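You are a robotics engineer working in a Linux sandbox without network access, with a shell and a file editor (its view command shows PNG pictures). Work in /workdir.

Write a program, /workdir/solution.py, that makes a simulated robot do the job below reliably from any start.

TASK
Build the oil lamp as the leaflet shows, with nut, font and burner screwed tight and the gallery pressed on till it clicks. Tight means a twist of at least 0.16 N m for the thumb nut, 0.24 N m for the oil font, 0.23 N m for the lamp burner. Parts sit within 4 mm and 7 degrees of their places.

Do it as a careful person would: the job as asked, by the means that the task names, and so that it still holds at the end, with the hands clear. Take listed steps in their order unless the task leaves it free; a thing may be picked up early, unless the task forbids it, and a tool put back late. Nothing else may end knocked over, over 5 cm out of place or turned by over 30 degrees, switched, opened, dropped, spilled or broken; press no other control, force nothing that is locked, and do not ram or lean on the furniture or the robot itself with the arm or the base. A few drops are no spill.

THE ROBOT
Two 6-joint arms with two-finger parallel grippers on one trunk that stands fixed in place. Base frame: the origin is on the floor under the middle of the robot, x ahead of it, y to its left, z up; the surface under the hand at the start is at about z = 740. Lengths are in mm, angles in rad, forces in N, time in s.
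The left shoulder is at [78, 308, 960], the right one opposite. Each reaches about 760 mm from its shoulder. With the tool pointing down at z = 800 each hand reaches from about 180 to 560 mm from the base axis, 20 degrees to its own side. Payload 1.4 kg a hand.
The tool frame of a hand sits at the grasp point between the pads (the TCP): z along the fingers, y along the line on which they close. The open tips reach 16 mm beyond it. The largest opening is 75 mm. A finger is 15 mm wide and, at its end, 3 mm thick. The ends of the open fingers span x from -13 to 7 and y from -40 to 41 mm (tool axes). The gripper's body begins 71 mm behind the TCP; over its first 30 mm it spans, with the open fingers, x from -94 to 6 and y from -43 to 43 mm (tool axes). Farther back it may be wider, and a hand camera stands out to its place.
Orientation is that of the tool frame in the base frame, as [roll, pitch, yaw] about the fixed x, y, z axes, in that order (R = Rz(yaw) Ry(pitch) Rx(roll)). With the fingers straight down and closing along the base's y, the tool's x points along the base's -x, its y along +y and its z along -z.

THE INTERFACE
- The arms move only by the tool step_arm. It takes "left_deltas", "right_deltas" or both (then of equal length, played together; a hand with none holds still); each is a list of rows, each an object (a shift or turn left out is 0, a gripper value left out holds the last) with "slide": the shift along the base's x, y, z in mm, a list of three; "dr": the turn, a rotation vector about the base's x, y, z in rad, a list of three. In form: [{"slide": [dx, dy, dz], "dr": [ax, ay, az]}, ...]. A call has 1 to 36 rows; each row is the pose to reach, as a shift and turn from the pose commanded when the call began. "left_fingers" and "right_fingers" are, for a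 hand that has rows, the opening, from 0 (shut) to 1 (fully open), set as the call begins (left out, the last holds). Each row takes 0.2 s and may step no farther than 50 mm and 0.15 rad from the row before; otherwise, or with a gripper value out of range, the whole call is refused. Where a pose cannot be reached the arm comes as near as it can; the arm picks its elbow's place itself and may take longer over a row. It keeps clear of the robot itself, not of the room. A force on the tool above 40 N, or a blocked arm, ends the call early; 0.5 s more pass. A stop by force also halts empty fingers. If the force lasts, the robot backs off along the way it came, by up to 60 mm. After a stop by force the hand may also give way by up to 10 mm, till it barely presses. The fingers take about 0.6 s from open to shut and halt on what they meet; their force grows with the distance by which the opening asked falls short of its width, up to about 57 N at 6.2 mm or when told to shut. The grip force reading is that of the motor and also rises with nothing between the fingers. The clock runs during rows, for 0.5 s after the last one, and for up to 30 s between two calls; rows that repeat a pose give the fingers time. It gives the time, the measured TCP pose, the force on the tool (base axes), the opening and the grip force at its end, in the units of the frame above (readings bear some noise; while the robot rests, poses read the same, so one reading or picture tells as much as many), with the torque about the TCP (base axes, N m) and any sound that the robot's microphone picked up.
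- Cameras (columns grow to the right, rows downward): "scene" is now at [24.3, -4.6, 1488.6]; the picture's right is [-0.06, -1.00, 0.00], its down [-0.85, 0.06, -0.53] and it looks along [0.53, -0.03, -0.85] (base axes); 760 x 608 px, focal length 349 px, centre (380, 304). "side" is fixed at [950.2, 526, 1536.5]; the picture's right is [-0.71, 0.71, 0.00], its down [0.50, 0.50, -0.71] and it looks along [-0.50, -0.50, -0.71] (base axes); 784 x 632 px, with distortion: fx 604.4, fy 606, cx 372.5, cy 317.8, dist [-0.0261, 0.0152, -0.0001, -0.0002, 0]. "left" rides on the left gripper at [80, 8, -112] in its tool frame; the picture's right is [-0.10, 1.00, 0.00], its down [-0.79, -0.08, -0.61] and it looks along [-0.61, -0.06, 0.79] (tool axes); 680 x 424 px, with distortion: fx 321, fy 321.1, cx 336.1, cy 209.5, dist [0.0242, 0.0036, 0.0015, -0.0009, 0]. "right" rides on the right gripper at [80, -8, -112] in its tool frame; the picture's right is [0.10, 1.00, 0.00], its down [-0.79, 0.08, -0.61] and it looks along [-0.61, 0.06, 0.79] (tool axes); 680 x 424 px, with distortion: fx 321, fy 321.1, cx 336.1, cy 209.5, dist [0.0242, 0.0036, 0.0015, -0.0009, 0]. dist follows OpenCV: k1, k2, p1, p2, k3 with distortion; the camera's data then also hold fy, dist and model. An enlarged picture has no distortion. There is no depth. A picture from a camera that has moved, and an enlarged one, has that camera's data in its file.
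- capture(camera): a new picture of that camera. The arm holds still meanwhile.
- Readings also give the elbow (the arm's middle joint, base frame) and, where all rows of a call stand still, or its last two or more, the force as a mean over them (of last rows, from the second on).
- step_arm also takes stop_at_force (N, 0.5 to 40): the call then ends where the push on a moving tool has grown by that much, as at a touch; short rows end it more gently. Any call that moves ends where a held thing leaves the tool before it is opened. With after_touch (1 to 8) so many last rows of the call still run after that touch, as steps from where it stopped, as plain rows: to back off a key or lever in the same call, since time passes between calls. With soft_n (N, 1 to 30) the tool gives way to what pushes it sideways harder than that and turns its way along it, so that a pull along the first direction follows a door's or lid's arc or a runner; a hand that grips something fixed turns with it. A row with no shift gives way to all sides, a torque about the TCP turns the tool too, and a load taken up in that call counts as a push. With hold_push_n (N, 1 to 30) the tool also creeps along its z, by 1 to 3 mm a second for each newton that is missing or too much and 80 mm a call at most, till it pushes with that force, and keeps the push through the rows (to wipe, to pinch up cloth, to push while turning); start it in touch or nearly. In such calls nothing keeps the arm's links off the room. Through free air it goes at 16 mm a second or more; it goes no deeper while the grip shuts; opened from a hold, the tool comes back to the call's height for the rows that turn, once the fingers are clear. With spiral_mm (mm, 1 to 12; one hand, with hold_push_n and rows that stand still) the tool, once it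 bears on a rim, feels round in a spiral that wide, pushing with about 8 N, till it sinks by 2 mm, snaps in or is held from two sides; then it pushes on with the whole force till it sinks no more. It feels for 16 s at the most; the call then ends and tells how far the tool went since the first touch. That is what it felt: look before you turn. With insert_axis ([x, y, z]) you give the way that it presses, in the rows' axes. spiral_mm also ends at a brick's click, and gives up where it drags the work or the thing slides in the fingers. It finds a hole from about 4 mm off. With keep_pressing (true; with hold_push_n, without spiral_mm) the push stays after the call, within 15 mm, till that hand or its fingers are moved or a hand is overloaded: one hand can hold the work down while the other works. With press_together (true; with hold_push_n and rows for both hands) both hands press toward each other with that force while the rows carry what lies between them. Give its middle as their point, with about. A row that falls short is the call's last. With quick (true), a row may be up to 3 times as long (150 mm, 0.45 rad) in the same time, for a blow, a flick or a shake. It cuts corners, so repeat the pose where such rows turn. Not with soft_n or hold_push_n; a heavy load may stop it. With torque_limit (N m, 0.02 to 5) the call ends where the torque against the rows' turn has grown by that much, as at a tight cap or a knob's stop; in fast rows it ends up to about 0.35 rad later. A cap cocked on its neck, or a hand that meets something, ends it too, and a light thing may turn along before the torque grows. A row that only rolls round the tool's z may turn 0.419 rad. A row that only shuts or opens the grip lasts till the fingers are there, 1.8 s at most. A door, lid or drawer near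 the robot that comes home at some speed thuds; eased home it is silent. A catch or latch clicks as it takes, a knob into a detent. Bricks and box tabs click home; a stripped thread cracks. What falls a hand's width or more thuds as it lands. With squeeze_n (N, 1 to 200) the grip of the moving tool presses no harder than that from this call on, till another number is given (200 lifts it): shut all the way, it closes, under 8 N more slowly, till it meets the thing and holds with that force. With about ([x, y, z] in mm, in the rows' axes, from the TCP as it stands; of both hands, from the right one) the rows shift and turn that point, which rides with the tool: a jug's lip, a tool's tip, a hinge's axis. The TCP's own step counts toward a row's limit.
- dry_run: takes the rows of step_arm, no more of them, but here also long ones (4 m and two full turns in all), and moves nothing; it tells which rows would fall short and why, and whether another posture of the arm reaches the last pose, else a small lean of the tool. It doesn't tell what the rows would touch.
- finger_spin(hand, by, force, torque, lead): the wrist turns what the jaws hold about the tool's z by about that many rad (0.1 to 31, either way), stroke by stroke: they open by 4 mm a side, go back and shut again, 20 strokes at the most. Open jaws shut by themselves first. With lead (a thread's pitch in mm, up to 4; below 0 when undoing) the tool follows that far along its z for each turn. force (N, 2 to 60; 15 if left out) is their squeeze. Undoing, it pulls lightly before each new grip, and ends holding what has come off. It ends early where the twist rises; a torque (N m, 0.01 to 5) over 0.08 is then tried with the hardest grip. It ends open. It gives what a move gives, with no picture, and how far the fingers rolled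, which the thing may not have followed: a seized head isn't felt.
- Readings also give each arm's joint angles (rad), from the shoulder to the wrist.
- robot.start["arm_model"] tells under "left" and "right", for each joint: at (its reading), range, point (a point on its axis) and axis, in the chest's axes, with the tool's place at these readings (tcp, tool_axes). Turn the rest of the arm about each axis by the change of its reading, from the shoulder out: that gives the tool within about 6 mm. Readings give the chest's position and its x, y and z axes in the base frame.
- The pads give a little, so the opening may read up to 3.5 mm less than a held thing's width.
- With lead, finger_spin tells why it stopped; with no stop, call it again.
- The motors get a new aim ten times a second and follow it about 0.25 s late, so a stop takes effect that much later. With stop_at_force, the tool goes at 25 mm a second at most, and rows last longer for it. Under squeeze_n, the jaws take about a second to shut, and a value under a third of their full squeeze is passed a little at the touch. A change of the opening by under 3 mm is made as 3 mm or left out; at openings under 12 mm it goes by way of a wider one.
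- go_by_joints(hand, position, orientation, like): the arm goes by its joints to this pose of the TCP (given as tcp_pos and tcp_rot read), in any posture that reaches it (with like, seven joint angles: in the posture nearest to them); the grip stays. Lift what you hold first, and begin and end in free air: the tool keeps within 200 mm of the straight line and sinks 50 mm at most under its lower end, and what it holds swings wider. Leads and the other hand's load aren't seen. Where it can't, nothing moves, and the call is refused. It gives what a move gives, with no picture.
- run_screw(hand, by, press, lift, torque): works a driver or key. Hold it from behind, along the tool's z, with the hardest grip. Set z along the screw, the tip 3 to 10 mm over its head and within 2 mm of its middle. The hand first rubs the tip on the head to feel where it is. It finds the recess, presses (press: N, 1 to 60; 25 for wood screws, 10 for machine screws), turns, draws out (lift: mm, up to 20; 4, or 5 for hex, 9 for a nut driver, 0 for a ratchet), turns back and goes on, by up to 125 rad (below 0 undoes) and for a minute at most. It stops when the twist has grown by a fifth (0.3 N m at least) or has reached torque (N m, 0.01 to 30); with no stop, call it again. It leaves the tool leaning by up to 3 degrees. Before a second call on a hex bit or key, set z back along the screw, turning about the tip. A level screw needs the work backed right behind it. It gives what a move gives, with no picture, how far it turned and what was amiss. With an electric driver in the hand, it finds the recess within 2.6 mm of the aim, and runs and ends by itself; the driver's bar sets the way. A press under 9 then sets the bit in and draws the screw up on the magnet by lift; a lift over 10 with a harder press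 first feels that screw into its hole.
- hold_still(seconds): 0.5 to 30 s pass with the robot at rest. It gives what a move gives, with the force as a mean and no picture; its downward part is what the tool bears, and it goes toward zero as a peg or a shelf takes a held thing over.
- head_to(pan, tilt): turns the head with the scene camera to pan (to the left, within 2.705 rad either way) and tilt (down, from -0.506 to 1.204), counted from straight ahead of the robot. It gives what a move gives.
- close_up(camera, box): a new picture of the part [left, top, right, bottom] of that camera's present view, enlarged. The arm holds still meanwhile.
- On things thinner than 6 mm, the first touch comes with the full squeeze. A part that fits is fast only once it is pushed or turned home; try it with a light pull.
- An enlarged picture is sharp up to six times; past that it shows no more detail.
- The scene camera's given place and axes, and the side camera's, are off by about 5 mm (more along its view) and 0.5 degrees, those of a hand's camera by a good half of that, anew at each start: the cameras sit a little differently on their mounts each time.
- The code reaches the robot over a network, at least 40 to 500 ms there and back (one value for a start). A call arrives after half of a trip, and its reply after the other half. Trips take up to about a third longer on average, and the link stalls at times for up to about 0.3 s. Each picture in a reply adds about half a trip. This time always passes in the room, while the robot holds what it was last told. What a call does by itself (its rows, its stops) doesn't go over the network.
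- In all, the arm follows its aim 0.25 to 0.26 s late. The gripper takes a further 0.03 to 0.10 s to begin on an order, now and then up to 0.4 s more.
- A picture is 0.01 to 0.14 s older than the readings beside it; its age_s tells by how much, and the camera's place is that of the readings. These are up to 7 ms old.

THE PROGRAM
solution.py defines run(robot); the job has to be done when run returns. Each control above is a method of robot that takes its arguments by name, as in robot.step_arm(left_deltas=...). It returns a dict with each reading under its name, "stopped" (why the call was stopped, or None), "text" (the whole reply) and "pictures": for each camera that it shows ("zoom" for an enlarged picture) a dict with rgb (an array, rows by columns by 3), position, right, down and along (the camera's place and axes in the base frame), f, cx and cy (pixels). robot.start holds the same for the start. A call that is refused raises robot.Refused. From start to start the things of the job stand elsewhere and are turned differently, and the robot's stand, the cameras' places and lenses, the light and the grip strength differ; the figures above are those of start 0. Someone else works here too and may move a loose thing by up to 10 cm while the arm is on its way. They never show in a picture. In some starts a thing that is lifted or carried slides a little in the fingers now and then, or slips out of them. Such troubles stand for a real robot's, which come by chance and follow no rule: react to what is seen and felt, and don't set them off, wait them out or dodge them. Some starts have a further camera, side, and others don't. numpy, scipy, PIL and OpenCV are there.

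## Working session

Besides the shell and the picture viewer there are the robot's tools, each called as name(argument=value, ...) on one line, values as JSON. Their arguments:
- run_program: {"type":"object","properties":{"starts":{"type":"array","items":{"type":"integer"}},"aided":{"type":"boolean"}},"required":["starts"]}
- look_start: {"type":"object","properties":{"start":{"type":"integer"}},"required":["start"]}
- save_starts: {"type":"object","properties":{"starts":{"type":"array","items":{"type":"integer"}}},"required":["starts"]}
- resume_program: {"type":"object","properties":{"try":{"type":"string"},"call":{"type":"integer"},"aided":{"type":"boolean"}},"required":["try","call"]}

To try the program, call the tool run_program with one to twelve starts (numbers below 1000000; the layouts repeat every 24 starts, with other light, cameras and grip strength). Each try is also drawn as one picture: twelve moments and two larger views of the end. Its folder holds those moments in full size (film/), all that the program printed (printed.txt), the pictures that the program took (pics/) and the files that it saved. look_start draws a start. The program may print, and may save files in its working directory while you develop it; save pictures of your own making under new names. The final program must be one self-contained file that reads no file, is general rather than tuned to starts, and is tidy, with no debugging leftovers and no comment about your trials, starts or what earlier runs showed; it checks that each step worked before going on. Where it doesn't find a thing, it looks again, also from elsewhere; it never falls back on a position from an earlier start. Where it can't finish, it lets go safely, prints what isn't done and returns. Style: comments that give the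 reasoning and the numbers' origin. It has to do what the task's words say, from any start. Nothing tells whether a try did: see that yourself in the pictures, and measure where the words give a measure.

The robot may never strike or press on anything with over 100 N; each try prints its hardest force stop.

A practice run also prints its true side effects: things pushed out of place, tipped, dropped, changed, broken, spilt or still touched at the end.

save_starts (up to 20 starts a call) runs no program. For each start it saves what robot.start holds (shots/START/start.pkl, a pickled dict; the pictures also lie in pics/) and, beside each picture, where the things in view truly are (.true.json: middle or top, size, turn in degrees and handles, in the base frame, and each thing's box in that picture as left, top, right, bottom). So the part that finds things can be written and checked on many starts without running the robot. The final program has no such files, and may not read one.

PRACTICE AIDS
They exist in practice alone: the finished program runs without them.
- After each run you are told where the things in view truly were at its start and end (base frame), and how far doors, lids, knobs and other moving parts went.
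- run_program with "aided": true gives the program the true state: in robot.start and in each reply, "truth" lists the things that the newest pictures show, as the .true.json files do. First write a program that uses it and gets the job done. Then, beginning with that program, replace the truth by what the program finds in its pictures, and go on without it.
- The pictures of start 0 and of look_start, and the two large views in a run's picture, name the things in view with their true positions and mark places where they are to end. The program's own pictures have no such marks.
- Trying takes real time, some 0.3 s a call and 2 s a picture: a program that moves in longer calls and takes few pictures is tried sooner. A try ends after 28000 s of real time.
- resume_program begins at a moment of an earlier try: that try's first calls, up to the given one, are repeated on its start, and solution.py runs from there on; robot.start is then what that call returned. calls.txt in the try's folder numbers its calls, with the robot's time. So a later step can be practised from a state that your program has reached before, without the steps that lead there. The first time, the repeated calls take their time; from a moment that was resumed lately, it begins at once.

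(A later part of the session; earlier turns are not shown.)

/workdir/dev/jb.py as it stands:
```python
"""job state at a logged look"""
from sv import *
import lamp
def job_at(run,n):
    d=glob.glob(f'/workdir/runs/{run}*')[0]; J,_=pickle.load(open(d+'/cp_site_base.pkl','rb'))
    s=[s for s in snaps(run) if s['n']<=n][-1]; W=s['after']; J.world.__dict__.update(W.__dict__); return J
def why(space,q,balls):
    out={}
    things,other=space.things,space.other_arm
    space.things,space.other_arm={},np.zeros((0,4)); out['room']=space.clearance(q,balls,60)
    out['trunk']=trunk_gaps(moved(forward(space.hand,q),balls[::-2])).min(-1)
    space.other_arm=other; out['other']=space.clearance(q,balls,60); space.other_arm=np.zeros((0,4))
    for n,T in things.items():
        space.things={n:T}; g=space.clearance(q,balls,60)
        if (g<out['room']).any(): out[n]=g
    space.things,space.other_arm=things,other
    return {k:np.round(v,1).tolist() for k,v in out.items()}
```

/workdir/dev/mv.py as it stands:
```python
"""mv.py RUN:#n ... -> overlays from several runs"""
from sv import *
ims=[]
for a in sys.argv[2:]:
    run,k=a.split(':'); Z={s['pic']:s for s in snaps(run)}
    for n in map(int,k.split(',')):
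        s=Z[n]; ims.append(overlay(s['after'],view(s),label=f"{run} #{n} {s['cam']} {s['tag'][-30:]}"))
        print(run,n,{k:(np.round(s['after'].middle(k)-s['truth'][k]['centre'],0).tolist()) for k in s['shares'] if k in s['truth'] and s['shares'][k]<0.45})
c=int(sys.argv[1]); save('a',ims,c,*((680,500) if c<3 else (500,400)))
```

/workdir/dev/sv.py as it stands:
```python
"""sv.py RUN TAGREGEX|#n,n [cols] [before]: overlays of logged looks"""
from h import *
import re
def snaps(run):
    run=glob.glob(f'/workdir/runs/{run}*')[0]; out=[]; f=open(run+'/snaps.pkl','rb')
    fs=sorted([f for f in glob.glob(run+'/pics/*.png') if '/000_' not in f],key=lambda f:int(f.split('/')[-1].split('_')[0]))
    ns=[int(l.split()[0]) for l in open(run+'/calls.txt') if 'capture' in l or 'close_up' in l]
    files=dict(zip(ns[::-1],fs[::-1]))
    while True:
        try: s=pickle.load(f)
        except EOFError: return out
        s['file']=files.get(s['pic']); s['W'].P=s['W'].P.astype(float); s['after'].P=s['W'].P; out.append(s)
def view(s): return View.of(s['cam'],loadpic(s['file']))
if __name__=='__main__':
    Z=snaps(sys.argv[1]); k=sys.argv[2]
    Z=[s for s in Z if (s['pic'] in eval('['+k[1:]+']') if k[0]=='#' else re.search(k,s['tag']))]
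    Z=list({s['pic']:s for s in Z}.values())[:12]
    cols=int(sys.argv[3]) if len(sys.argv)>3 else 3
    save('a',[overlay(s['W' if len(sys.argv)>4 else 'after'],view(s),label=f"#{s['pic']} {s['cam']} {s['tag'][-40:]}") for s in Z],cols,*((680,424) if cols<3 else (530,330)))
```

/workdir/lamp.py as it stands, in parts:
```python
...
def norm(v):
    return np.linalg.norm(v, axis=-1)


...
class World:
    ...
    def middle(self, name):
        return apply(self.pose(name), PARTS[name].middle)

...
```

```bash
cd /workdir; cat src/5_finder.py; cat src/4_world.py
```

```text
# ---------------------------------------------------------------------------- looking for things

def tints(view):
    """Log red / green, log blue / green and log brightness of each pixel."""
    L = np.log(cv2.GaussianBlur(view.rgb, (0, 0), 1).astype(np.float32) + 8)
    return np.dstack([L[..., 0] - L[..., 1], L[..., 2] - L[..., 1], L.mean(2)])


def colour_masks(tint):
    """From tints taken against the table's, which rids them of light and colour cast. The bounds
    enclose what the materials measured under many lights. Steel and glass show the table's blue."""
    red, blue, bright = np.moveaxis(tint, 2, 0)
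    return {'blue': np.hypot(red, blue) < 0.14,
            'pale': (np.hypot(red - 0.21, blue + 0.2) < 0.17) & (bright > -0.7),
            'dark': (np.hypot(red - 0.12, blue + 0.1) < 0.22) & (bright < -0.3),
            'brass': (blue < -0.35) & (red > 0) & (red < -0.6 * blue),
            'copper': (blue < -0.15) & (red > np.maximum(0.35, -0.7 * blue)),
            'green': (blue < -0.1) & (red < -0.03),
            'wood': (np.hypot(red - 0.38, blue + 0.5) < 0.17) & (bright > -0.4)}


class Table:
    """The rectangle of the blue table top, as the head sees it."""

    def __init__(self, view):
        xs, ys = np.arange(100, 1200, 5.0), np.arange(-900, 1000, 5.0)
        xy = grid(xs, ys)
        X = apply(inv(view.stated), joined(xy, TABLE))
        tint = view.sample(tints(view), X)
        ahead = (np.abs(xy - [500, 0]) < [150, 350]).all(1)
        tint -= np.median(tint[ahead], 0)
        # Halfway between the table's blue and grey, which lies 0.4 lower on this scale.
        blue = (view.inside(X) & (tint[:, 1] - tint[:, 0] > -0.2)).reshape(len(xs), -1).astype(np.uint8)
        labels = cv2.connectedComponents(cv2.morphologyEx(blue, cv2.MORPH_OPEN, np.ones((5, 5))))[1].ravel()
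        top = xy[labels == np.bincount(labels[ahead & (labels > 0)]).argmax()]
        middle, sides, angle = cv2.minAreaRect(top.astype(np.float32))
        quarters = round(angle / 90)
        self.T = pose(rz((angle - 90 * quarters) * DEG), [*middle, TABLE])
        self.half = np.roll(sides, quarters) / 2

    def margin(self, xy):
        """How far points lie within the edges."""
        return (self.half - np.abs((xy - self.T[:2, 3]) @ self.T[:2, :2])).min(-1)

    def points(self, step, margin=0.0):
        """A grid over the part of it that an arm can reach."""
        xy = grid(*[np.linspace(margin - h, h - margin, int(2 * (h - margin) / step) + 2) for h in self.half])
        xy = xy @ self.T[:2, :2].T + self.T[:2, 3]
        return xy[np.minimum(distance('left', xy), distance('right', xy)) < 800]


def best_shift(view, eye, pieces, T, axes, reaches, maps=None, others=()):
    """Slides a thing from T along two axes of the room, to where it lies best on edges."""
    outline = Outline(view, pieces, inv(eye) @ T, others, most=50)
    if len(outline) < FEWEST_POINTS:
        return 0, T
    step = 2.5 * outline.X[:, 2].mean() / view.f[0]         # the width of a ridge in the edge maps
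    shifts = grid(*[np.linspace(-r, r, 2 * int(r / step) + 1) for r in reaches]) @ axes
    score = outline.scan(shifts @ eye[:3, :3], maps)
    return score.max(), shift(shifts[score.argmax()]) @ T


def distinct(candidates, count):
    """The best few of some (score, pose, ...) that differ in place or tilt, without their scores."""
    kept = []
    for score, T, *rest in sorted(candidates, key=lambda candidate: -candidate[0]):
        if score < 0.12 or len(kept) == count:
            break
        if all(norm(T[:3, 3] - U[:3, 3]) > 10 or T[:3, 2] @ U[:3, 2] < 0.9 for U, *_ in kept):
            kept.append((T, *rest))
    return kept


def turns_at(part, tilt):
    """A part at a tilt, toward all sides."""
    return list(rz(np.arange(0, 2 * np.pi, part.turn_step / max(np.sin(tilt), 1e-3))) @ ry(tilt))


def turns_of(part, fallen):
    """The ways in which a part may be turned: upright, or also in each way that it can lie."""
    step = part.turn_step
    if part is PARTS['leaflet']:        # it faces the robot
        return list(rz(np.arange(-0.5, 0.5, step / 2)))
    turns = list(rz(np.arange(0, part.period, step))) if part.period and not part.trim else [rz(0)]
    if fallen and part.seat:
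        for tilt in sorted({part.resting_tilt(k * DEG) for k in range(0, 91 if part.reversible else 181, 2)} - {0}):
            turns += turns_at(part, tilt)
    return turns


class Search:
    """Looks in one picture for things whose places are not known."""

    def __init__(self, world, table, view):
        self.world, self.table, self.view = world, table, view
        self.eye = world.eye(view)
        self.back = inv(self.eye)

    @cached_property
    def colours(self):
        xy = self.table.points(15, 30)
        X = apply(self.back, joined(xy, TABLE))
        X = X[self.view.inside(X)]
        X = X[unhidden(X, self.screens())]
        tint = tints(self.view)
        masks = colour_masks(tint - (np.median(self.view.sample(tint, X), 0) if len(X) else 0))
        # A flat metal face may mirror a light so brightly that its colour is lost.
        glare = self.view.rgb[..., 0] > 245
        return masks | {metal: masks[metal] | glare for metal in ('brass', 'copper')}

    def screens(self):
        return [piece for pieces in self.world.screens(self.view).values() for piece in pieces]

    def unexplained(self):
        """The pixels that show no known thing. The base is left in, as things may lie on it."""
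        mask = np.ones(self.view.size[::-1], np.uint8)
        for name in [name for name in self.world.local if name != 'base' and not PARTS[name].glass]:
            X = apply(self.back @ self.world.pose(name), PARTS[name].skin[:, :3])
            X = X[self.view.inside(X, -20)]
            for uv, depth in zip(np.round(self.view.project(X)).astype(int).tolist(), X[:, 2]):
                cv2.circle(mask, uv, round(0.7 * PARTS[name].spacing * self.view.f[0] / depth), 0, -1)
        return mask

    def painted(self, part):
        return np.any([self.colours[colour] for colour in part.colours], 0)

    def clues(self, part, depth, free):
        """A coarse view, with its free pixels in a part's colours and the edges next to those."""
        view = self.view.coarse(part, depth)
        paint, free = [cv2.resize(mask, view.size.tolist(), interpolation=cv2.INTER_NEAREST)
                       for mask in (self.painted(part) * free, free)]
        return view, paint, view.edge_maps * (cv2.dilate(paint, np.ones((7, 7))) * free)

    def candidates(self, name, fallen, cells, size, free):
        """The likeliest poses of a part within some square cells of the table."""
        part = PARTS[name]
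        view, paint, maps = self.clues(part, np.median(apply(self.back, joined(cells, TABLE))[:, 2]), free)
        floors = [(xy, TABLE) for xy in cells]
        if fallen and 'base' in self.world.local:
            plate = self.world.pose('base')[:2, 3]
            floors += [(xy, TABLE + 20) for xy in cells if norm(xy - plate) < 70 + size / 2]
        turns, found = turns_of(part, fallen), []
        for xy, floor in floors:
            span = np.array([-1, 1]) * (size / 2 + part.reach)
            box = grid(xy[0] + span, xy[1] + span, [floor, floor + part.height])
            uv = view.project(apply(self.back, box)).clip(0, view.size).astype(int)
            (left, top), (right, bottom) = uv.min(0), uv.max(0)
            scale = view.f[0] / norm(self.eye[:3, 3] - [*xy, floor])
            if paint[top:bottom, left:right].sum() > 0.2 * (part.radius * scale) ** 2:
                found += [(*best_shift(view, self.eye, part.body, part.lying(R, xy, floor), EYE[:2, :3],
                                       [0.55 * size] * 2, maps), self, floor) for R in turns]
        return found

    def guesses(self, name, point, within):
        """The likeliest ways in which a fallen part lies near a point, as (quality, pose, floor).
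        Without a floor it leans or hangs on something, and so may be turned anyhow."""
        part, ray, depth = PARTS[name], unit(point - self.eye[:3, 3]), apply(self.back, point)[2]
        everywhere = np.ones(self.view.size[::-1], np.uint8)
        view, _, maps = self.clues(part, depth, everywhere)
        step = part.turn_step * depth       # along the ray, this moves the ends as far as a step of turn
        places = point + np.outer(np.arange(-round(within / step), round(within / step) + 1) * step, ray)
        turns = [R for tilt in np.arange(0, 1.64 if part.reversible else 3.2, part.turn_step)
                 for R in turns_at(part, tilt)]
        lodged = [(*best_shift(view, self.eye, part.body, pose(R, place - R @ part.middle), self.eye[:3, :2].T,
                               [within] * 2, maps), self, None) for R in turns for place in places]
        resting = self.candidates(name, True, point[None, :2], 2 * within, everywhere)
        fits = [(self.polish(name, T, floor), floor) for T, _, floor in distinct(resting, 8) + distinct(lodged, 25)]
        guesses = [(self.quality(name, T) + 0.05 * bool(floor), T, floor) for T, floor in fits]
        return sorted([guess for guess in guesses if guess[0] > 0.4], key=lambda guess: -guess[0])

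    def confirm(self, name, T, floor, ray):
        """Fits a guess that was made along another ray, where its depth is unsure. Gives its
        quality here, and its pose."""
        part, seen = PARTS[name], apply(T, PARTS[name].middle) - self.eye[:3, 3]
        T = best_shift(self.view.coarse(part, norm(seen)), self.eye, part.body, T,
                       np.array([ray, unit(np.cross(ray, seen))]), [20, 5], others=self.screens())[1]
        T = self.polish(name, T, floor)
        return self.quality(name, T), T

    def enter(self, name, T):
        flat = abs(T[2, 2]) > 0.999
        self.world.put(name, self.turn_trim(name, T), turn=0.1, tilt=0 if flat else 0.1)
        self.world.stray(name, 15, 0.2 if flat else 2)

    def polish(self, name, T, floor=None):
        """Fits a part, which may lie on a floor, to the edges near it."""
        part, screens = PARTS[name], self.screens()
        free = slice(2 if floor and abs(T[2, 2]) > 0.999 else 0, 5 if floor else 6)
        coarse = self.view.coarse(part, (self.back @ T)[2, 3])
        for view, tolerance in [(coarse, 2.5), (coarse, 1.5)] + [(self.view, t) for t in TOLERANCES[1:]]:
            outline = Outline(view, part.body, self.back @ T, screens)
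            if len(outline) < FEWEST_POINTS:
                break
            _, information, pull = outline.match(tolerance)
            centre = apply(T, part.mass_centre)
            B = np.linalg.solve(twists(T[:3, 3], self.eye[:3, :3]), twists(centre))[:, free]
            damping = np.diag(np.repeat([100, 0.04], 3)[free])      # 0.1 rad and 5 mm a step
            x = np.zeros(6)
            x[free] = np.linalg.solve(B.T @ information @ B + damping, B.T @ pull)
            R, centre = rot(x[:3]) @ T[:3, :3], centre + x[3:]
            T = part.lying(R, centre[:2], floor) if floor else pose(R, centre - R @ part.mass_centre)
        return T

    def turn_trim(self, name, T):
        """Turns a part about its axis till its spokes or its knob lie on edges."""
        part = PARTS[name]

        def fit(angle):
            seen = self.back @ T @ spin(angle)
            outline = Outline(self.view, part.trim, seen, placed(part.body, seen))
            return outline.scan(np.zeros((1, 3)))[0] * min(len(outline), 25) if len(outline) else 0

        return T @ spin(max(np.arange(0, part.period, 3 * DEG), key=fit)) if part.trim else T

    def quality(self, name, T):
        """From 0 to 1: the share of the outline that lies on edges, cut down if little of the
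        part shows or if it has the wrong colour."""
        part, screens, seen = PARTS[name], self.screens(), self.back @ T
        outline = Outline(self.view, part.body, seen, screens)
        X, normal = apply(seen, part.skin[:, :3]), part.skin[:, 3:] @ seen[:3, :3].T
        X = (X + 0.2 * normal)[(unit(X) * normal).sum(1) < -0.3]
        X = X[unhidden(X, placed(part.pieces, seen))]
        shown = self.view.inside(X) & unhidden(X, screens)
        if len(outline) < FEWEST_POINTS or not shown.any():
            return 0
        painted = self.view.sample(self.painted(part), X[shown]).mean()
        return outline.match(1.3)[0] * min(1, painted / 0.7) * min(1, shown.mean() / 0.6)


def find(world, table, views, names, fallen=False, near=None, within=0, barren=(), least=0.55):
    """Looks for things on the table, all over it or within so many mm of a point, but not at a
    barren (name, point). Enters those that it finds in the world, and gives their qualities."""
    searches = [Search(world, table, view) for view in views]
    # Within a cell this size, a thing is seen from nearly the same side.
    size = 0.13 * (searches[0].eye[2, 3] - TABLE)
    cells = table.points(size, size / 2)
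    if near is not None:
        cells = cells[norm(cells - near[:2]) < within + size]
    X = joined(cells, TABLE + 20)
    off_centre = np.array([np.abs(s.view.project(apply(s.back, X)) / s.view.size - 0.5).max(1) for s in searches])
    shares = [cells[(off_centre.argmin(0) == k) & (off_centre[k] < 0.5)] for k in range(len(searches))]
    found = {}
    # A small or faint outline can fit a detail of a large thing, so those have the first claim.
    # The last round tries many more places for what is still missing.
    large = [name for name in names if PARTS[name].reach > 20 and not PARTS[name].glass]
    for wanted, tries in ((large, 4), (names, 4), (names, 15)):
        masks, shortlist = [search.unexplained() for search in searches], []
        for name in [name for name in wanted if name not in found]:
            rough = [candidate for search, share, mask in zip(searches, shares, masks) if len(share)
                     for candidate in search.candidates(name, fallen, share, size, mask)]
            for point in [point for other, point in barren if other == name]:
                rough = [candidate for candidate in rough if norm(apply(candidate[1], PARTS[name].middle) - point) > 25]
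            for T, search, floor in distinct(rough, tries * (3 if fallen else 1)):
                T = search.polish(name, T, floor)
                shortlist.append((search.quality(name, T), name, T, search))
        shortlist.sort(key=lambda entry: -entry[0] * PARTS[entry[1]].reach ** 0.3)
        for quality, name, T, search in shortlist:
            if name not in found and quality > least and search.quality(name, T) > least:
                found[name] = quality, search
                search.enter(name, T)
    for search in searches:
        world.observe(search.view, [name for name in found if found[name][1] is search])
    return {name: quality for name, (quality, _) in found.items()}


# ---------------------------------------------------------------------------- what is where

# The errors of an arm, as they showed against things at known places: for each joint an offset,
# a sag per N m, a backlash and a drift with the posture; then the pose of its foot and of its
# camera. Here are their usual values and their spread from start to start.
OFFSET, SAG, PLAY, DRIFT, FOOT, LENS = [slice(6 * k, 6 * k + 6) for k in range(6)]
DRIFT_SPREAD = np.array([0.05, 0.03, 0.04, 0.06, 0.07, 0.06]) * DEG
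ARM_USUAL = np.r_[np.zeros(6), np.array([0, 0.05, 0.05, 0.3, 0.9, 0, 0.11, 0, 0, 0, 0.05, 0.04]) * DEG,
                  np.zeros(7), -0.8 * DEG, np.zeros(10)]
ARM_SPREAD = np.r_[np.array([1.5, 1, 1, 2.5, 2.5, 2.5, 0, 0.03, 0.06, 0.2, 0.5, 0,
                             0.04, 0.02, 0.02, 0.02, 0.04, 0.03]) * DEG, DRIFT_SPREAD,
                   0.5 * DEG, 0.6 * DEG, 0, 10, 10, 4, [0.3 * DEG] * 3, [3] * 3]


class World:
    """An extended Kalman filter over the errors of the arms and cameras and the poses of the
    things. A thing's pose is kept in the frame of what bears it: the table (None), a hand or
    the base. So a held part and the lamp are known to each other far better than to the room."""

    def __init__(self, mounts):
        self.mount = mounts
        self.slot, count = {}, 0
        for key in [*SIDE, 'scene', *PARTS]:
            self.slot[key] = slice(count, count + (36 if key in SIDE else 6))
            count = self.slot[key].stop
        self.P = np.zeros((count, count))
        self.error = {hand: ARM_USUAL.copy() for hand in SIDE} | {'scene': np.zeros(6)}
        self.local, self.parent, self.last_seen = {}, {}, {}
        self.q, self.width = {}, {}
        self.play = {hand: np.zeros(6) for hand in SIDE}
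        for hand in SIDE:
            self.widen(hand, ARM_SPREAD)
        self.widen('scene', [0.6 * DEG] * 3 + [7] * 3)

    def widen(self, key, spread):
        self.P[self.slot[key], self.slot[key]] += np.diag(np.square(spread))

    def loosen(self, name, tilt=0.0, turn=0.0, side=0.0, axial=0.0):
        """Allows for a thing having moved, in its own axes."""
        self.widen(name, [tilt, tilt, turn * bool(PARTS[name].period), side, side, axial])

    def stray(self, name, across, high=0.0):
        """Allows for a thing having moved across the table, however it lies."""
        axes = self.pose(name)[:3, :3]
        self.P[self.slot[name], self.slot[name]][3:, 3:] += axes.T @ np.diag([across, across, high]) ** 2 @ axes

    def jostle(self, name, mm):
        """Allows for a thing having been touched, where it lies or on the lamp."""
        flat = abs(self.pose(name)[2, 2]) > 0.999 and self.parent[name] is None
        self.loosen(name, tilt=0 if flat else 0.02 * mm, turn=0.015 * mm)
        self.stray(name, mm, 0 if flat else mm / 3)

    def forget(self, name):
        if name in self.local:
            self.last_seen[name] = self.middle(name)
        self.P[self.slot[name]] = self.P[:, self.slot[name]] = 0
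        self.local.pop(name, None)
        self.parent.pop(name, None)

    def put(self, name, T, parent=None, **spread):
        local = inv(self.pose(parent)) @ T
        self.forget(name)
        self.local[name], self.parent[name] = local, parent
        self.loosen(name, **spread)

    def turn_over(self, name):
        """Takes the other end of a reversible part for its foot."""
        self.put(name, self.pose(name) @ pose(rx(np.pi), 2 * PARTS[name].middle), self.parent[name])
        self.jostle(name, 3)

    def middle(self, name):
        return apply(self.pose(name), PARTS[name].middle)

    def on_axis(self, height):
        return apply(self.pose('base'), [0, 0, height])

    def on_lamp(self, name):
        return inv(self.pose('base')) @ self.pose(name)

    def lamp_top(self, without=None):
        return max([PARTS['base'].height] + [self.local[name][2, 3] + PARTS[name].height
                                             for name in self.borne_by('base') if name != without])

    def borne_by(self, parent):
        return [name for name in self.local if self.parent[name] == parent]

    def move_arm(self, hand, q):
        """Takes a new reading: the backlash changes sides, and the drift is drawn anew in part."""
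        step = q - self.q.get(hand, q)
        self.q[hand] = q
        self.play[hand] = np.clip(self.play[hand] - step / 0.002, -1, 1)
        kept = np.exp(-np.abs(step) / 0.05 - norm(step) / 0.5)
        self.error[hand][DRIFT] *= kept
        k = self.slot[hand].start + np.arange(36)[DRIFT]
        self.P[k] *= kept[:, None]
        self.P[:, k] *= kept
        self.P[k, k] += (1 - kept ** 2) * DRIFT_SPREAD ** 2

    def load_torques(self, hand, q):
        return sum((joint_torques(hand, q, [0, 0, -9.81 * PARTS[name].kg],
                                  apply(self.local[name], PARTS[name].mass_centre))
                    for name in self.borne_by(hand)), np.zeros(6))

    def foot(self, hand):
        p = shoulder(hand) - [0, 0, 40]
        return shift(p) @ step_of(self.error[hand][FOOT]) @ shift(-p)

    def joint_error(self, hand, q):
        """True less read joint angles, and the torques that bend the arm."""
        e = self.error[hand]
        torques = weight_torques(*linkage(hand, q + e[OFFSET])) + self.load_torques(hand, q)
        return e[OFFSET] + e[SAG] * torques + e[PLAY] * self.play[hand] + e[DRIFT], torques

    def reading_for(self, hand, T):
        """The joint readings at which the tool truly is at T."""
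        q = inverse(hand, inv(self.foot(hand)) @ T)
        return q - self.joint_error(hand, q - self.error[hand][OFFSET])[0]

    def pose(self, key):
        if key is None:
            return EYE
        if key in SIDE:
            return self.foot(key) @ forward(key, self.q[key] + self.joint_error(key, self.q[key])[0])
        return self.pose(self.parent[key]) @ self.local[key]

    def frame(self, key):
        """A pose, with its twist per unit of each entry of the state."""
        J = np.zeros((6, len(self.P)))
        if key is None:
            return EYE, J
        if key in SIDE:
            error, torques = self.joint_error(key, self.q[key])
            T, points, axes = linkage(key, self.q[key] + error)
            foot = self.foot(key)
            points, axes = apply(foot, points), axes @ foot[:3, :3].T
            S = np.c_[axes, np.cross(points, axes)].T
            J[:, self.slot[key]][:, :30] = np.c_[S, S * torques, S * self.play[key], S,
                                                 twists(points[0] - [0, 0, 40])]
            return foot @ T, J
        T, J = self.frame(self.parent[key])
        T = T @ self.local[key]
        J[:, self.slot[key]] = twists(T[:3, 3], T[:3, :3])
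        return T, J

    def camera(self, camera, stated=None):
        """The same for a camera; the head's stays put, and needs its stated pose."""
        if camera == 'scene':
            T, J = nudge(stated, self.error['scene']), self.frame(None)[1]
            J[:, self.slot['scene']] = twists(T[:3, 3])
            return T, J
        T, J = self.frame(camera)
        T = T @ self.mount[camera] @ step_of(self.error[camera][LENS])
        J[:, self.slot[camera]][:, LENS] = twists(T[:3, 3], T[:3, :3])
        return T, J

    def eye(self, view):
        return self.camera(view.camera, view.stated)[0]

    def screens(self, view):
        """By name, the pieces that can hide something, in the camera's frame."""
        back = inv(self.eye(view))
        out = {hand: placed(hand_pieces(self.width[hand]) + [(CAMERA, EYE)] * (hand != view.camera),
                            back @ self.pose(hand))
               + placed(arm_pieces(hand, self.q[hand]), back @ self.foot(hand)) for hand in SIDE}
        return out | {name: placed(PARTS[name].pieces, back @ self.pose(name))
                      for name in self.local if not PARTS[name].glass}

    def outlines(self, view, names, most):
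        """For the things in sight: the outline, and its nudge per unit of the state."""
        C, Jc = self.camera(view.camera, view.stated)
        screens, out = self.screens(view), {}
        owners = np.array([key for key, pieces in screens.items() for _ in pieces])
        pieces = [piece for pieces in screens.values() for piece in pieces]
        centres = np.array([apply(T, shape.centre) for shape, T in pieces])
        spans = np.array([shape.reach for shape, _ in pieces]) / norm(centres)
        spans = np.where(spans < 1, np.arcsin(spans.clip(0, 1)), np.pi)
        for name in names:
            part = PARTS[name]
            T, J = self.frame(name)
            seen = inv(C) @ T
            middle = apply(seen, part.middle)
            if not view.inside(middle, -1.5 * part.reach * view.f[0] / max(middle[2], 20)):
                continue
            apart = np.arccos((unit(centres) @ unit(middle)).clip(-1, 1))
            near = (apart < spans + np.arcsin(min(1, part.reach / norm(middle)))) & (owners != name)
            outline = Outline(view, part.pieces, seen, [pieces[k] for k in np.flatnonzero(near)], most)
            if len(outline) >= FEWEST_POINTS:
                out[name] = outline, np.linalg.solve(twists(T[:3, 3], C[:3, :3]), J - Jc)
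        return out

    def pair_up(self, view, names):
        """Finds each outline roughly, in as wide a window as its uncertainty asks for. Of the
        likely places it takes those that agree best with one error of the camera."""
        found, sure = [], []
        for name, (outline, J) in self.outlines(view, names, 50).items():
            middle = outline.X.mean(0)
            H = outline.slopes(np.array([middle, middle]), np.eye(2)) @ J
            spread = np.sqrt(np.diag(H @ self.P @ H.T).max())
            if spread < 2:
                sure.append(name)
            span = np.arange(0, min(3.2 * spread + 5, 160), 2.0)
            moves = grid(*[np.r_[-span[:0:-1], span]] * 2)
            score = outline.scan(np.c_[moves * middle[2] / view.f, 0 * moves[:, 0]])
            score = (score - min(np.median(score), 0.15)) * min(1, len(outline) / 50) ** 0.5
            square = score.reshape(2 * len(span) - 1, -1).astype(np.float32)
            peaks = np.flatnonzero((square == cv2.dilate(square, np.ones((3, 3)))).ravel()
                                   & (score > max(0.1, score.max() / 2)))
            peaks = peaks[np.argsort(-score[peaks])[:25]]
            if len(peaks):
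                found.append((name, H, moves[peaks], score[peaks], 1.5 + 0.02 * np.ptp(outline.uv, axis=0).max()))
        if not found:
            return sure, []
        found.sort(key=lambda entry: -entry[3][0])
        H = np.vstack([entry[1] for entry in found])
        prior = H @ self.P @ H.T + np.diag(np.repeat([entry[4] for entry in found], 2) ** 2)
        seeds = sorted((-score, i, j) for i, entry in enumerate(found) for j, score in enumerate(entry[3][:3]))
        best = 0, []
        for _, first, choice in seeds[:20]:
            mean, C, total, pairs = np.zeros(len(H)), prior, 0, []
            for i in sorted(range(len(found)), key=lambda i: i != first):
                name, slopes, moves, scores, _ = found[i]
                k = slice(2 * i, 2 * i + 2)
                weight, miss = np.linalg.inv(C[k, k]), moves - mean[k]
                chi = (miss @ weight * miss).sum(1)
                gain = np.where(chi < 16, scores - 0.012 * chi, -1)
                j = choice if i == first else gain.argmax()
                if gain[j] >= 0.1:
                    total += gain[j] ** 2
                    pairs.append((name, slopes / 2, moves[j] / 2))      # good to 2 pixels
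                    K = C[:, k] @ weight
                    mean, C = mean + K @ miss[j], C - K @ C[k]
            if total > best[0]:
                best = total, pairs
        return list(dict.fromkeys([pair[0] for pair in best[1]] + sure)), [pair[1:] for pair in best[1]]

    def observe(self, view, names=None, least=1):
        """Fits the state to a picture, unless fewer than least things fit then. Gives, for each
        thing that it should show, the share of the outline that lies on edges."""
        names = list(self.local) if names is None else names
        errors, poses = {key: e.copy() for key, e in self.error.items()}, dict(self.local)

        def move_to(x):
            self.error = {key: e + x[self.slot[key]] for key, e in errors.items()}
            self.local = {name: T @ step_of(x[self.slot[name]]) for name, T in poses.items()}

        def solve(rows, x):
            H = np.vstack([row[0] for row in rows])
            miss = np.concatenate([row[1] for row in rows]) + H @ x
            S = H @ self.P @ H.T + np.eye(len(miss))
            K = np.linalg.solve(S, H @ self.P).T
            move_to(K @ miss)
            return K @ miss, K @ H

        x, gain = np.zeros(len(self.P)), np.zeros_like(self.P)
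        paired, rows = self.pair_up(view, names)
        if rows:
            x = solve(rows, x)[0]
        for tolerance in TOLERANCES:
            rows = []
            for outline, J in self.outlines(view, paired, 150).values():
                share, information, pull = outline.match(tolerance)
                if share > 0.35:
                    C = np.linalg.inv(information + np.diag([0.1] * 3 + [1e-5] * 3))
                    whiten = np.linalg.inv(np.linalg.cholesky(C + outline.doubt()))
                    rows.append((whiten @ J, whiten @ C @ pull))
            if not rows:
                break
            x, gain = solve(rows, x)
        shares = {name: outline.match(1.3)[0] for name, (outline, _) in self.outlines(view, names, 150).items()}
        if rows and fitting(shares) >= least:
            self.P = self.P - gain @ self.P
            self.P = (self.P + self.P.T) / 2
        else:
            move_to(0 * x)
        return shares
```

```bash
cd /workdir/dev; python mv.py 3 031_start1039:1073,1075,1085,1086,1103,1113
```

```text
031_start1039 1073 {'spreader': [-46.0, 190.0, -2.0]}
031_start1039 1075 {'spreader': [-45.0, 192.0, -2.0]}
031_start1039 1085 {}
031_start1039 1086 {}
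031_start1039 1103 {}
031_start1039 1113 {}
```

View /workdir/pics/a.png

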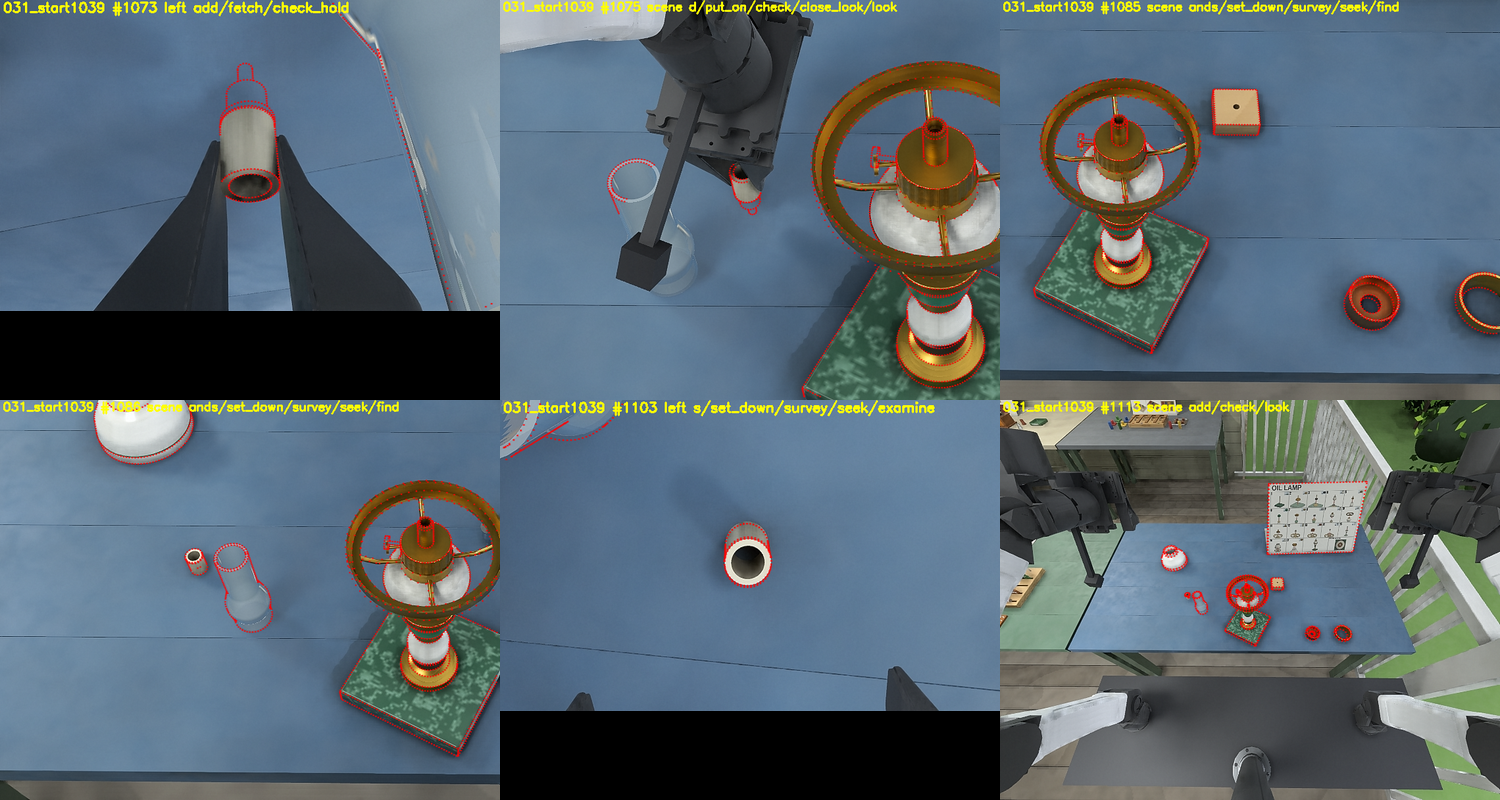

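```bash
cd /workdir/dev; python - <<'E'
from sv import *
Z=snaps('031_start1039')
last=None
for s in Z:
    W=s['after']
    if 'spreader' in W.local:
        m=np.round(W.middle('spreader'),0)
        if last is None or norm(m-last)>15: print(s['n'],s['pic'],s['tag'],m,s['shares'].get('spreader'),'wick',np.round(W.middle('wick')) if 'wick' in W.local else None, s['truth'].get('spreader',{}).get('centre'))
        last=m
E
head -30 ../runs/031_start1039/log.txt | cut -c1-250; grep -n 'FIND' ../runs/031_*/log.txt | grep begin | cut -c1-250
```

```text
14 7 begin/find [499. 139. 754.] None wick [501. 140. 752.] [548.0, -48.0, 754.0]
1091 1084 free_hands/set_down/survey/seek/find [512. 263. 754.] None wick [514. 265. 752.] [548.0, -48.0, 754.0]
1185 1185 survey/hunt/seek/find [749. 194. 748.] 0.6304347826086957 wick [547.  89. 749.] [548.0, -48.0, 754.0]
1194 1194 survey/hunt/seek/find [541.  91. 754.] 0.5909090909090909 wick [547.  89. 749.] [548.0, -48.0, 754.0]
1203 1203 survey/hunt/seek/find [359.  92. 747.] 0.5384615384615384 wick [547.  89. 749.] [548.0, -48.0, 754.0]
1209 1203 survey/hunt/seek/find [504.  39. 748.] 0.75 wick [547.  89. 749.] [548.0, -48.0, 754.0]
1215 1203 survey/hunt/seek/find [441.  57. 748.] 0.65625 wick [547.  89. 749.] [548.0, -48.0, 754.0]
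1224 1224 survey/hunt/seek/find [550. -55. 754.] 0.7741935483870968 wick [547.  89. 749.] [548.0, -48.0, 754.0]
1505 1505 add/fetch/check_hold [548. -54. 778.] 0.8947368421052632 wick [385.  10. 988.] [547.0, -47.0, 778.0]
1509 1509 add/put_on/watch/check/look [ 386.    8. 1027.] 0.5238095238095238 wick [384.  11. 988.] [385.0, 14.0, 1026.0]
   0     0 DROPS {'wick': 0, 'gallery': 1, 'shade': 0, 'crown': 0}
   2     4   mv l 11 begin/sweep/follow/send/call F [-2.5  2.3 -2.5] Mz -0.01 w 75.0 0.0
   4     7   mv r 11 begin/sweep/follow/send/call F [2.7 1.6 4.4] Mz -0.05 w 75.0 0.1
   6     8 LOOK#6 scene begin/find leafl:0.93 | max move (4.9, 'leaflet')
   6     8 FIND begin ['leaflet'] {'leaflet': (0.94, '')}
  14     8 LOOK#7 scene begin/find crown:0.95 cup:0.91 galle:0.81 | max move (0.6, 'gallery')
  14     8 LOOK#8 scene begin/find holde:0.89 block:0.95 burne:0.75 black:0.91 bead:0.89 | max move (1.7, 'block')
  14     8 LOOK#9 scene begin/find base:0.86 font:0.94 stem:0.98 chimn:0.77 wick:0.97 brass:0.89 sprea:0.94 | max move (4.5, 'stem')
  14     8 LOOK#10 scene begin/find nut:0.94 | max move (3.1, 'nut')
  14     8 LOOK#11 scene begin/find  | max move 
  14     8 LOOK#12 scene begin/find  | max move 
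  14     8 LOOK#13 scene begin/find dome:0.93 | max move (3.5, 'dome')
  14     8 LOOK#14 scene begin/find shade:0.94 | max move (5.4, 'shade')
  14     8 ==== DONE begin cpu 11
  15    23   mv l 10 prepare/calibrate/travel/sweep/follow/send/call F [-4.2  2.1 -1.5] Mz 0.05 w 75.0 0.1
  16    23 LOOK#16 left prepare/calibrate leafl:0.89 base:0.86 shade:0.86 holde:0.86 font:0.93 block:0.85 dome:0.71 stem:0.75 burne:0.65 cup:0.84 galle:0.78 chimn:0.54 wick:0.89 black:0.85 bead:0.92 brass:0.95 sprea:0.86 | max move (1.6, 'leaflet')
  17    26   mv l 11 prepare/calibrate/travel/sweep/follow/send/call F [1.2 1.2 0.3] Mz -0.03 w 75.0 0.1
  18    26 LOOK#18 left prepare/calibrate leafl:0.91 base:0.84 shade:0.97 holde:0.67 font:0.83 block:0.64 dome:0.74 stem:1.00 burne:0.60 cup:0.45 chimn:0.74 wick:0.38 black:0.56 nut:0.89 brass:0.56 sprea:0.26 | max move (1.6, 'leaflet')
  19    29   mv l 12 prepare/calibrate/travel/sweep/follow/send/call F [0.5 0.  0.8] Mz 0.0 w 75.0 0.1
  20    29 LOOK#20 left prepare/calibrate leafl:0.89 base:0.79 font:0.92 block:0.65 burne:0.57 cup:0.59 chimn:0.78 wick:0.45 black:0.68 bead:0.62 brass:0.89 sprea:0.45 | max move (1.4, 'leaflet')
  21    36   mv l 28 prepare/calibrate/travel/sweep/follow/send/call F [ 6.1 -4.9  1.4] Mz -0.09 w 75.0 0.1
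  22    36 LOOK#22 left prepare/calibrate leafl:0.94 base:0.89 holde:0.85 font:0.93 block:0.96 burne:0.75 black:0.86 bead:0.92 brass:0.98 | max move (2.0, 'leaflet')
  23    44   mv l 34 prepare/calibrate/travel/sweep/follow/send/call F [-3.9  5.2 -0.9] Mz 0.07 w 75.0 0.1
  24    44 LOOK#24 left prepare/calibrate holde:0.61 font:0.80 crown:0.83 cup:0.84 galle:0.86 black:0.80 bead:0.89 | max move (0.5, 'holder')
  25    52   mv l 36 prepare/calibrate/travel/sweep/follow/send/call F [ 0.3 -1.8  0.9] Mz -0.02 w 75.0 0.0
  26    53   mv l 1 prepare/calibrate/travel/sweep/follow/send/call F [0.4 1.  1.2] Mz -0.04 w 75.0 0.0
  27    53 LOOK#27 left prepare/calibrate base:0.85 shade:0.95 dome:0.73 stem:0.89 chimn:0.67 wick:0.88 nut:0.85 sprea:0.87 | max move (0.4, 'shade')
  28    56   mv l 10 prepare/calibrate/travel/sweep/follow/send/call F [ 1.9  0.4 -0.6] Mz 0.06 w 75.0 0.1
  29    56 LOOK#29 left prepare/calibrate leafl:0.76 base:0.78 shade:1.00 dome:0.82 stem:1.00 chimn:0.86 wick:0.50 nut:0.91 sprea:0.39 | max move (0.2, 'stem')
  30    59   mv l 14 prepare/calibrate/park/travel/sweep/follow/send/call F [2.6 2.2 2.7] Mz -0.01 w 75.0 0.2
../runs/031_start1032/log.txt:5:   6     9 FIND begin ['leaflet'] {'leaflet': (0.91, '')}
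../runs/031_start1033/log.txt:5:   6     8 FIND begin ['leaflet'] {'leaflet': (0.97, '')}
../runs/031_start1034/log.txt:5:   6     9 FIND begin ['leaflet'] {'leaflet': (0.93, '')}
../runs/031_start1035/log.txt:5:   6     9 FIND begin ['leaflet'] {'leaflet': (0.95, '')}
../runs/031_start1036/log.txt:5:   6     9 FIND begin ['leaflet'] {'leaflet': (0.97, '')}
../runs/031_start1037/log.txt:5:   6     9 FIND begin ['leaflet'] {'leaflet': (0.95, '')}
../runs/031_start1038/log.txt:5:   6     9 FIND begin ['leaflet'] {'leaflet': (0.96, '')}
../runs/031_start1039/log.txt:5:   6     8 FIND begin ['leaflet'] {'leaflet': (0.94, '')}
../runs/031_start1040/log.txt:5:   6     9 FIND begin ['leaflet'] {'leaflet': (0.93, '')}
../runs/031_start1041/log.txt:5:   6     8 FIND begin ['leaflet'] {'leaflet': (0.95, '')}
../runs/031_start1042/log.txt:5:   6     9 FIND begin ['leaflet'] {'leaflet': (0.95, '')}
../runs/031_start1043/log.txt:5:   6    10 FIND begin ['leaflet'] {'leaflet': (0.94, '')}
```

```bash
cd /workdir/dev; python mv.py 2 031_start1039:8,9,12,13; cat t5.py; cat t12.py
```

```text
031_start1039 8 {}
031_start1039 9 {}
031_start1039 12 {}
031_start1039 13 {}
from jb import *
import resource,time,json
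for d in sorted(glob.glob('/workdir/runs/030_*/pics/')):
    def V(n,cam):
        j=json.load(open(n[:-4]+'.json')); j['rgb']=cv2.cvtColor(cv2.imread(n),cv2.COLOR_BGR2RGB); return View.of(cam,j)
    fs=[f for f in sorted(glob.glob(d+'???_*.png')) if '/000_' not in f]
    W=World(MOUNT)
    for h in SIDE: W.move_arm(h,PARKED.copy()); W.width[h]=75
    whole=V(fs[0],'scene'); tb=Table(whole)
    find(W,tb,[whole],['leaflet'],least=0.3)
    r=find(W,tb,[V(f,'scene') for f in fs[1:9]],[n for n in PARTS if n!='leaflet'])
    print(d[-16:-6],[n for n in PARTS if n not in W.local],{k:round(float(v),2) for k,v in r.items() if v<0.75},flush=True)
from jb import *
import resource,time,json,lamp
def V(n,cam):
    j=json.load(open(n[:-4]+'.json')); j['rgb']=cv2.cvtColor(cv2.imread(n),cv2.COLOR_BGR2RGB); return View.of(cam,j)
for d in sorted(glob.glob('/workdir/runs/0[23][0589]_*/pics/')):
    if '020_' in d: continue
    fs=[f for f in sorted(glob.glob(d+'???_*.png')) if '/000_' not in f]
    W=World(MOUNT)
    for h in SIDE: W.move_arm(h,PARKED.copy()); W.width[h]=75
    whole=V(fs[0],'scene'); tb=Table(whole)
    find(W,tb,[whole],['leaflet'],least=0.3); t=time.process_time()
    print(d[14:-6],find(W,tb,[V(f,'scene') for f in fs[1:9]],['base']),round(time.process_time()-t,1),flush=True)
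```

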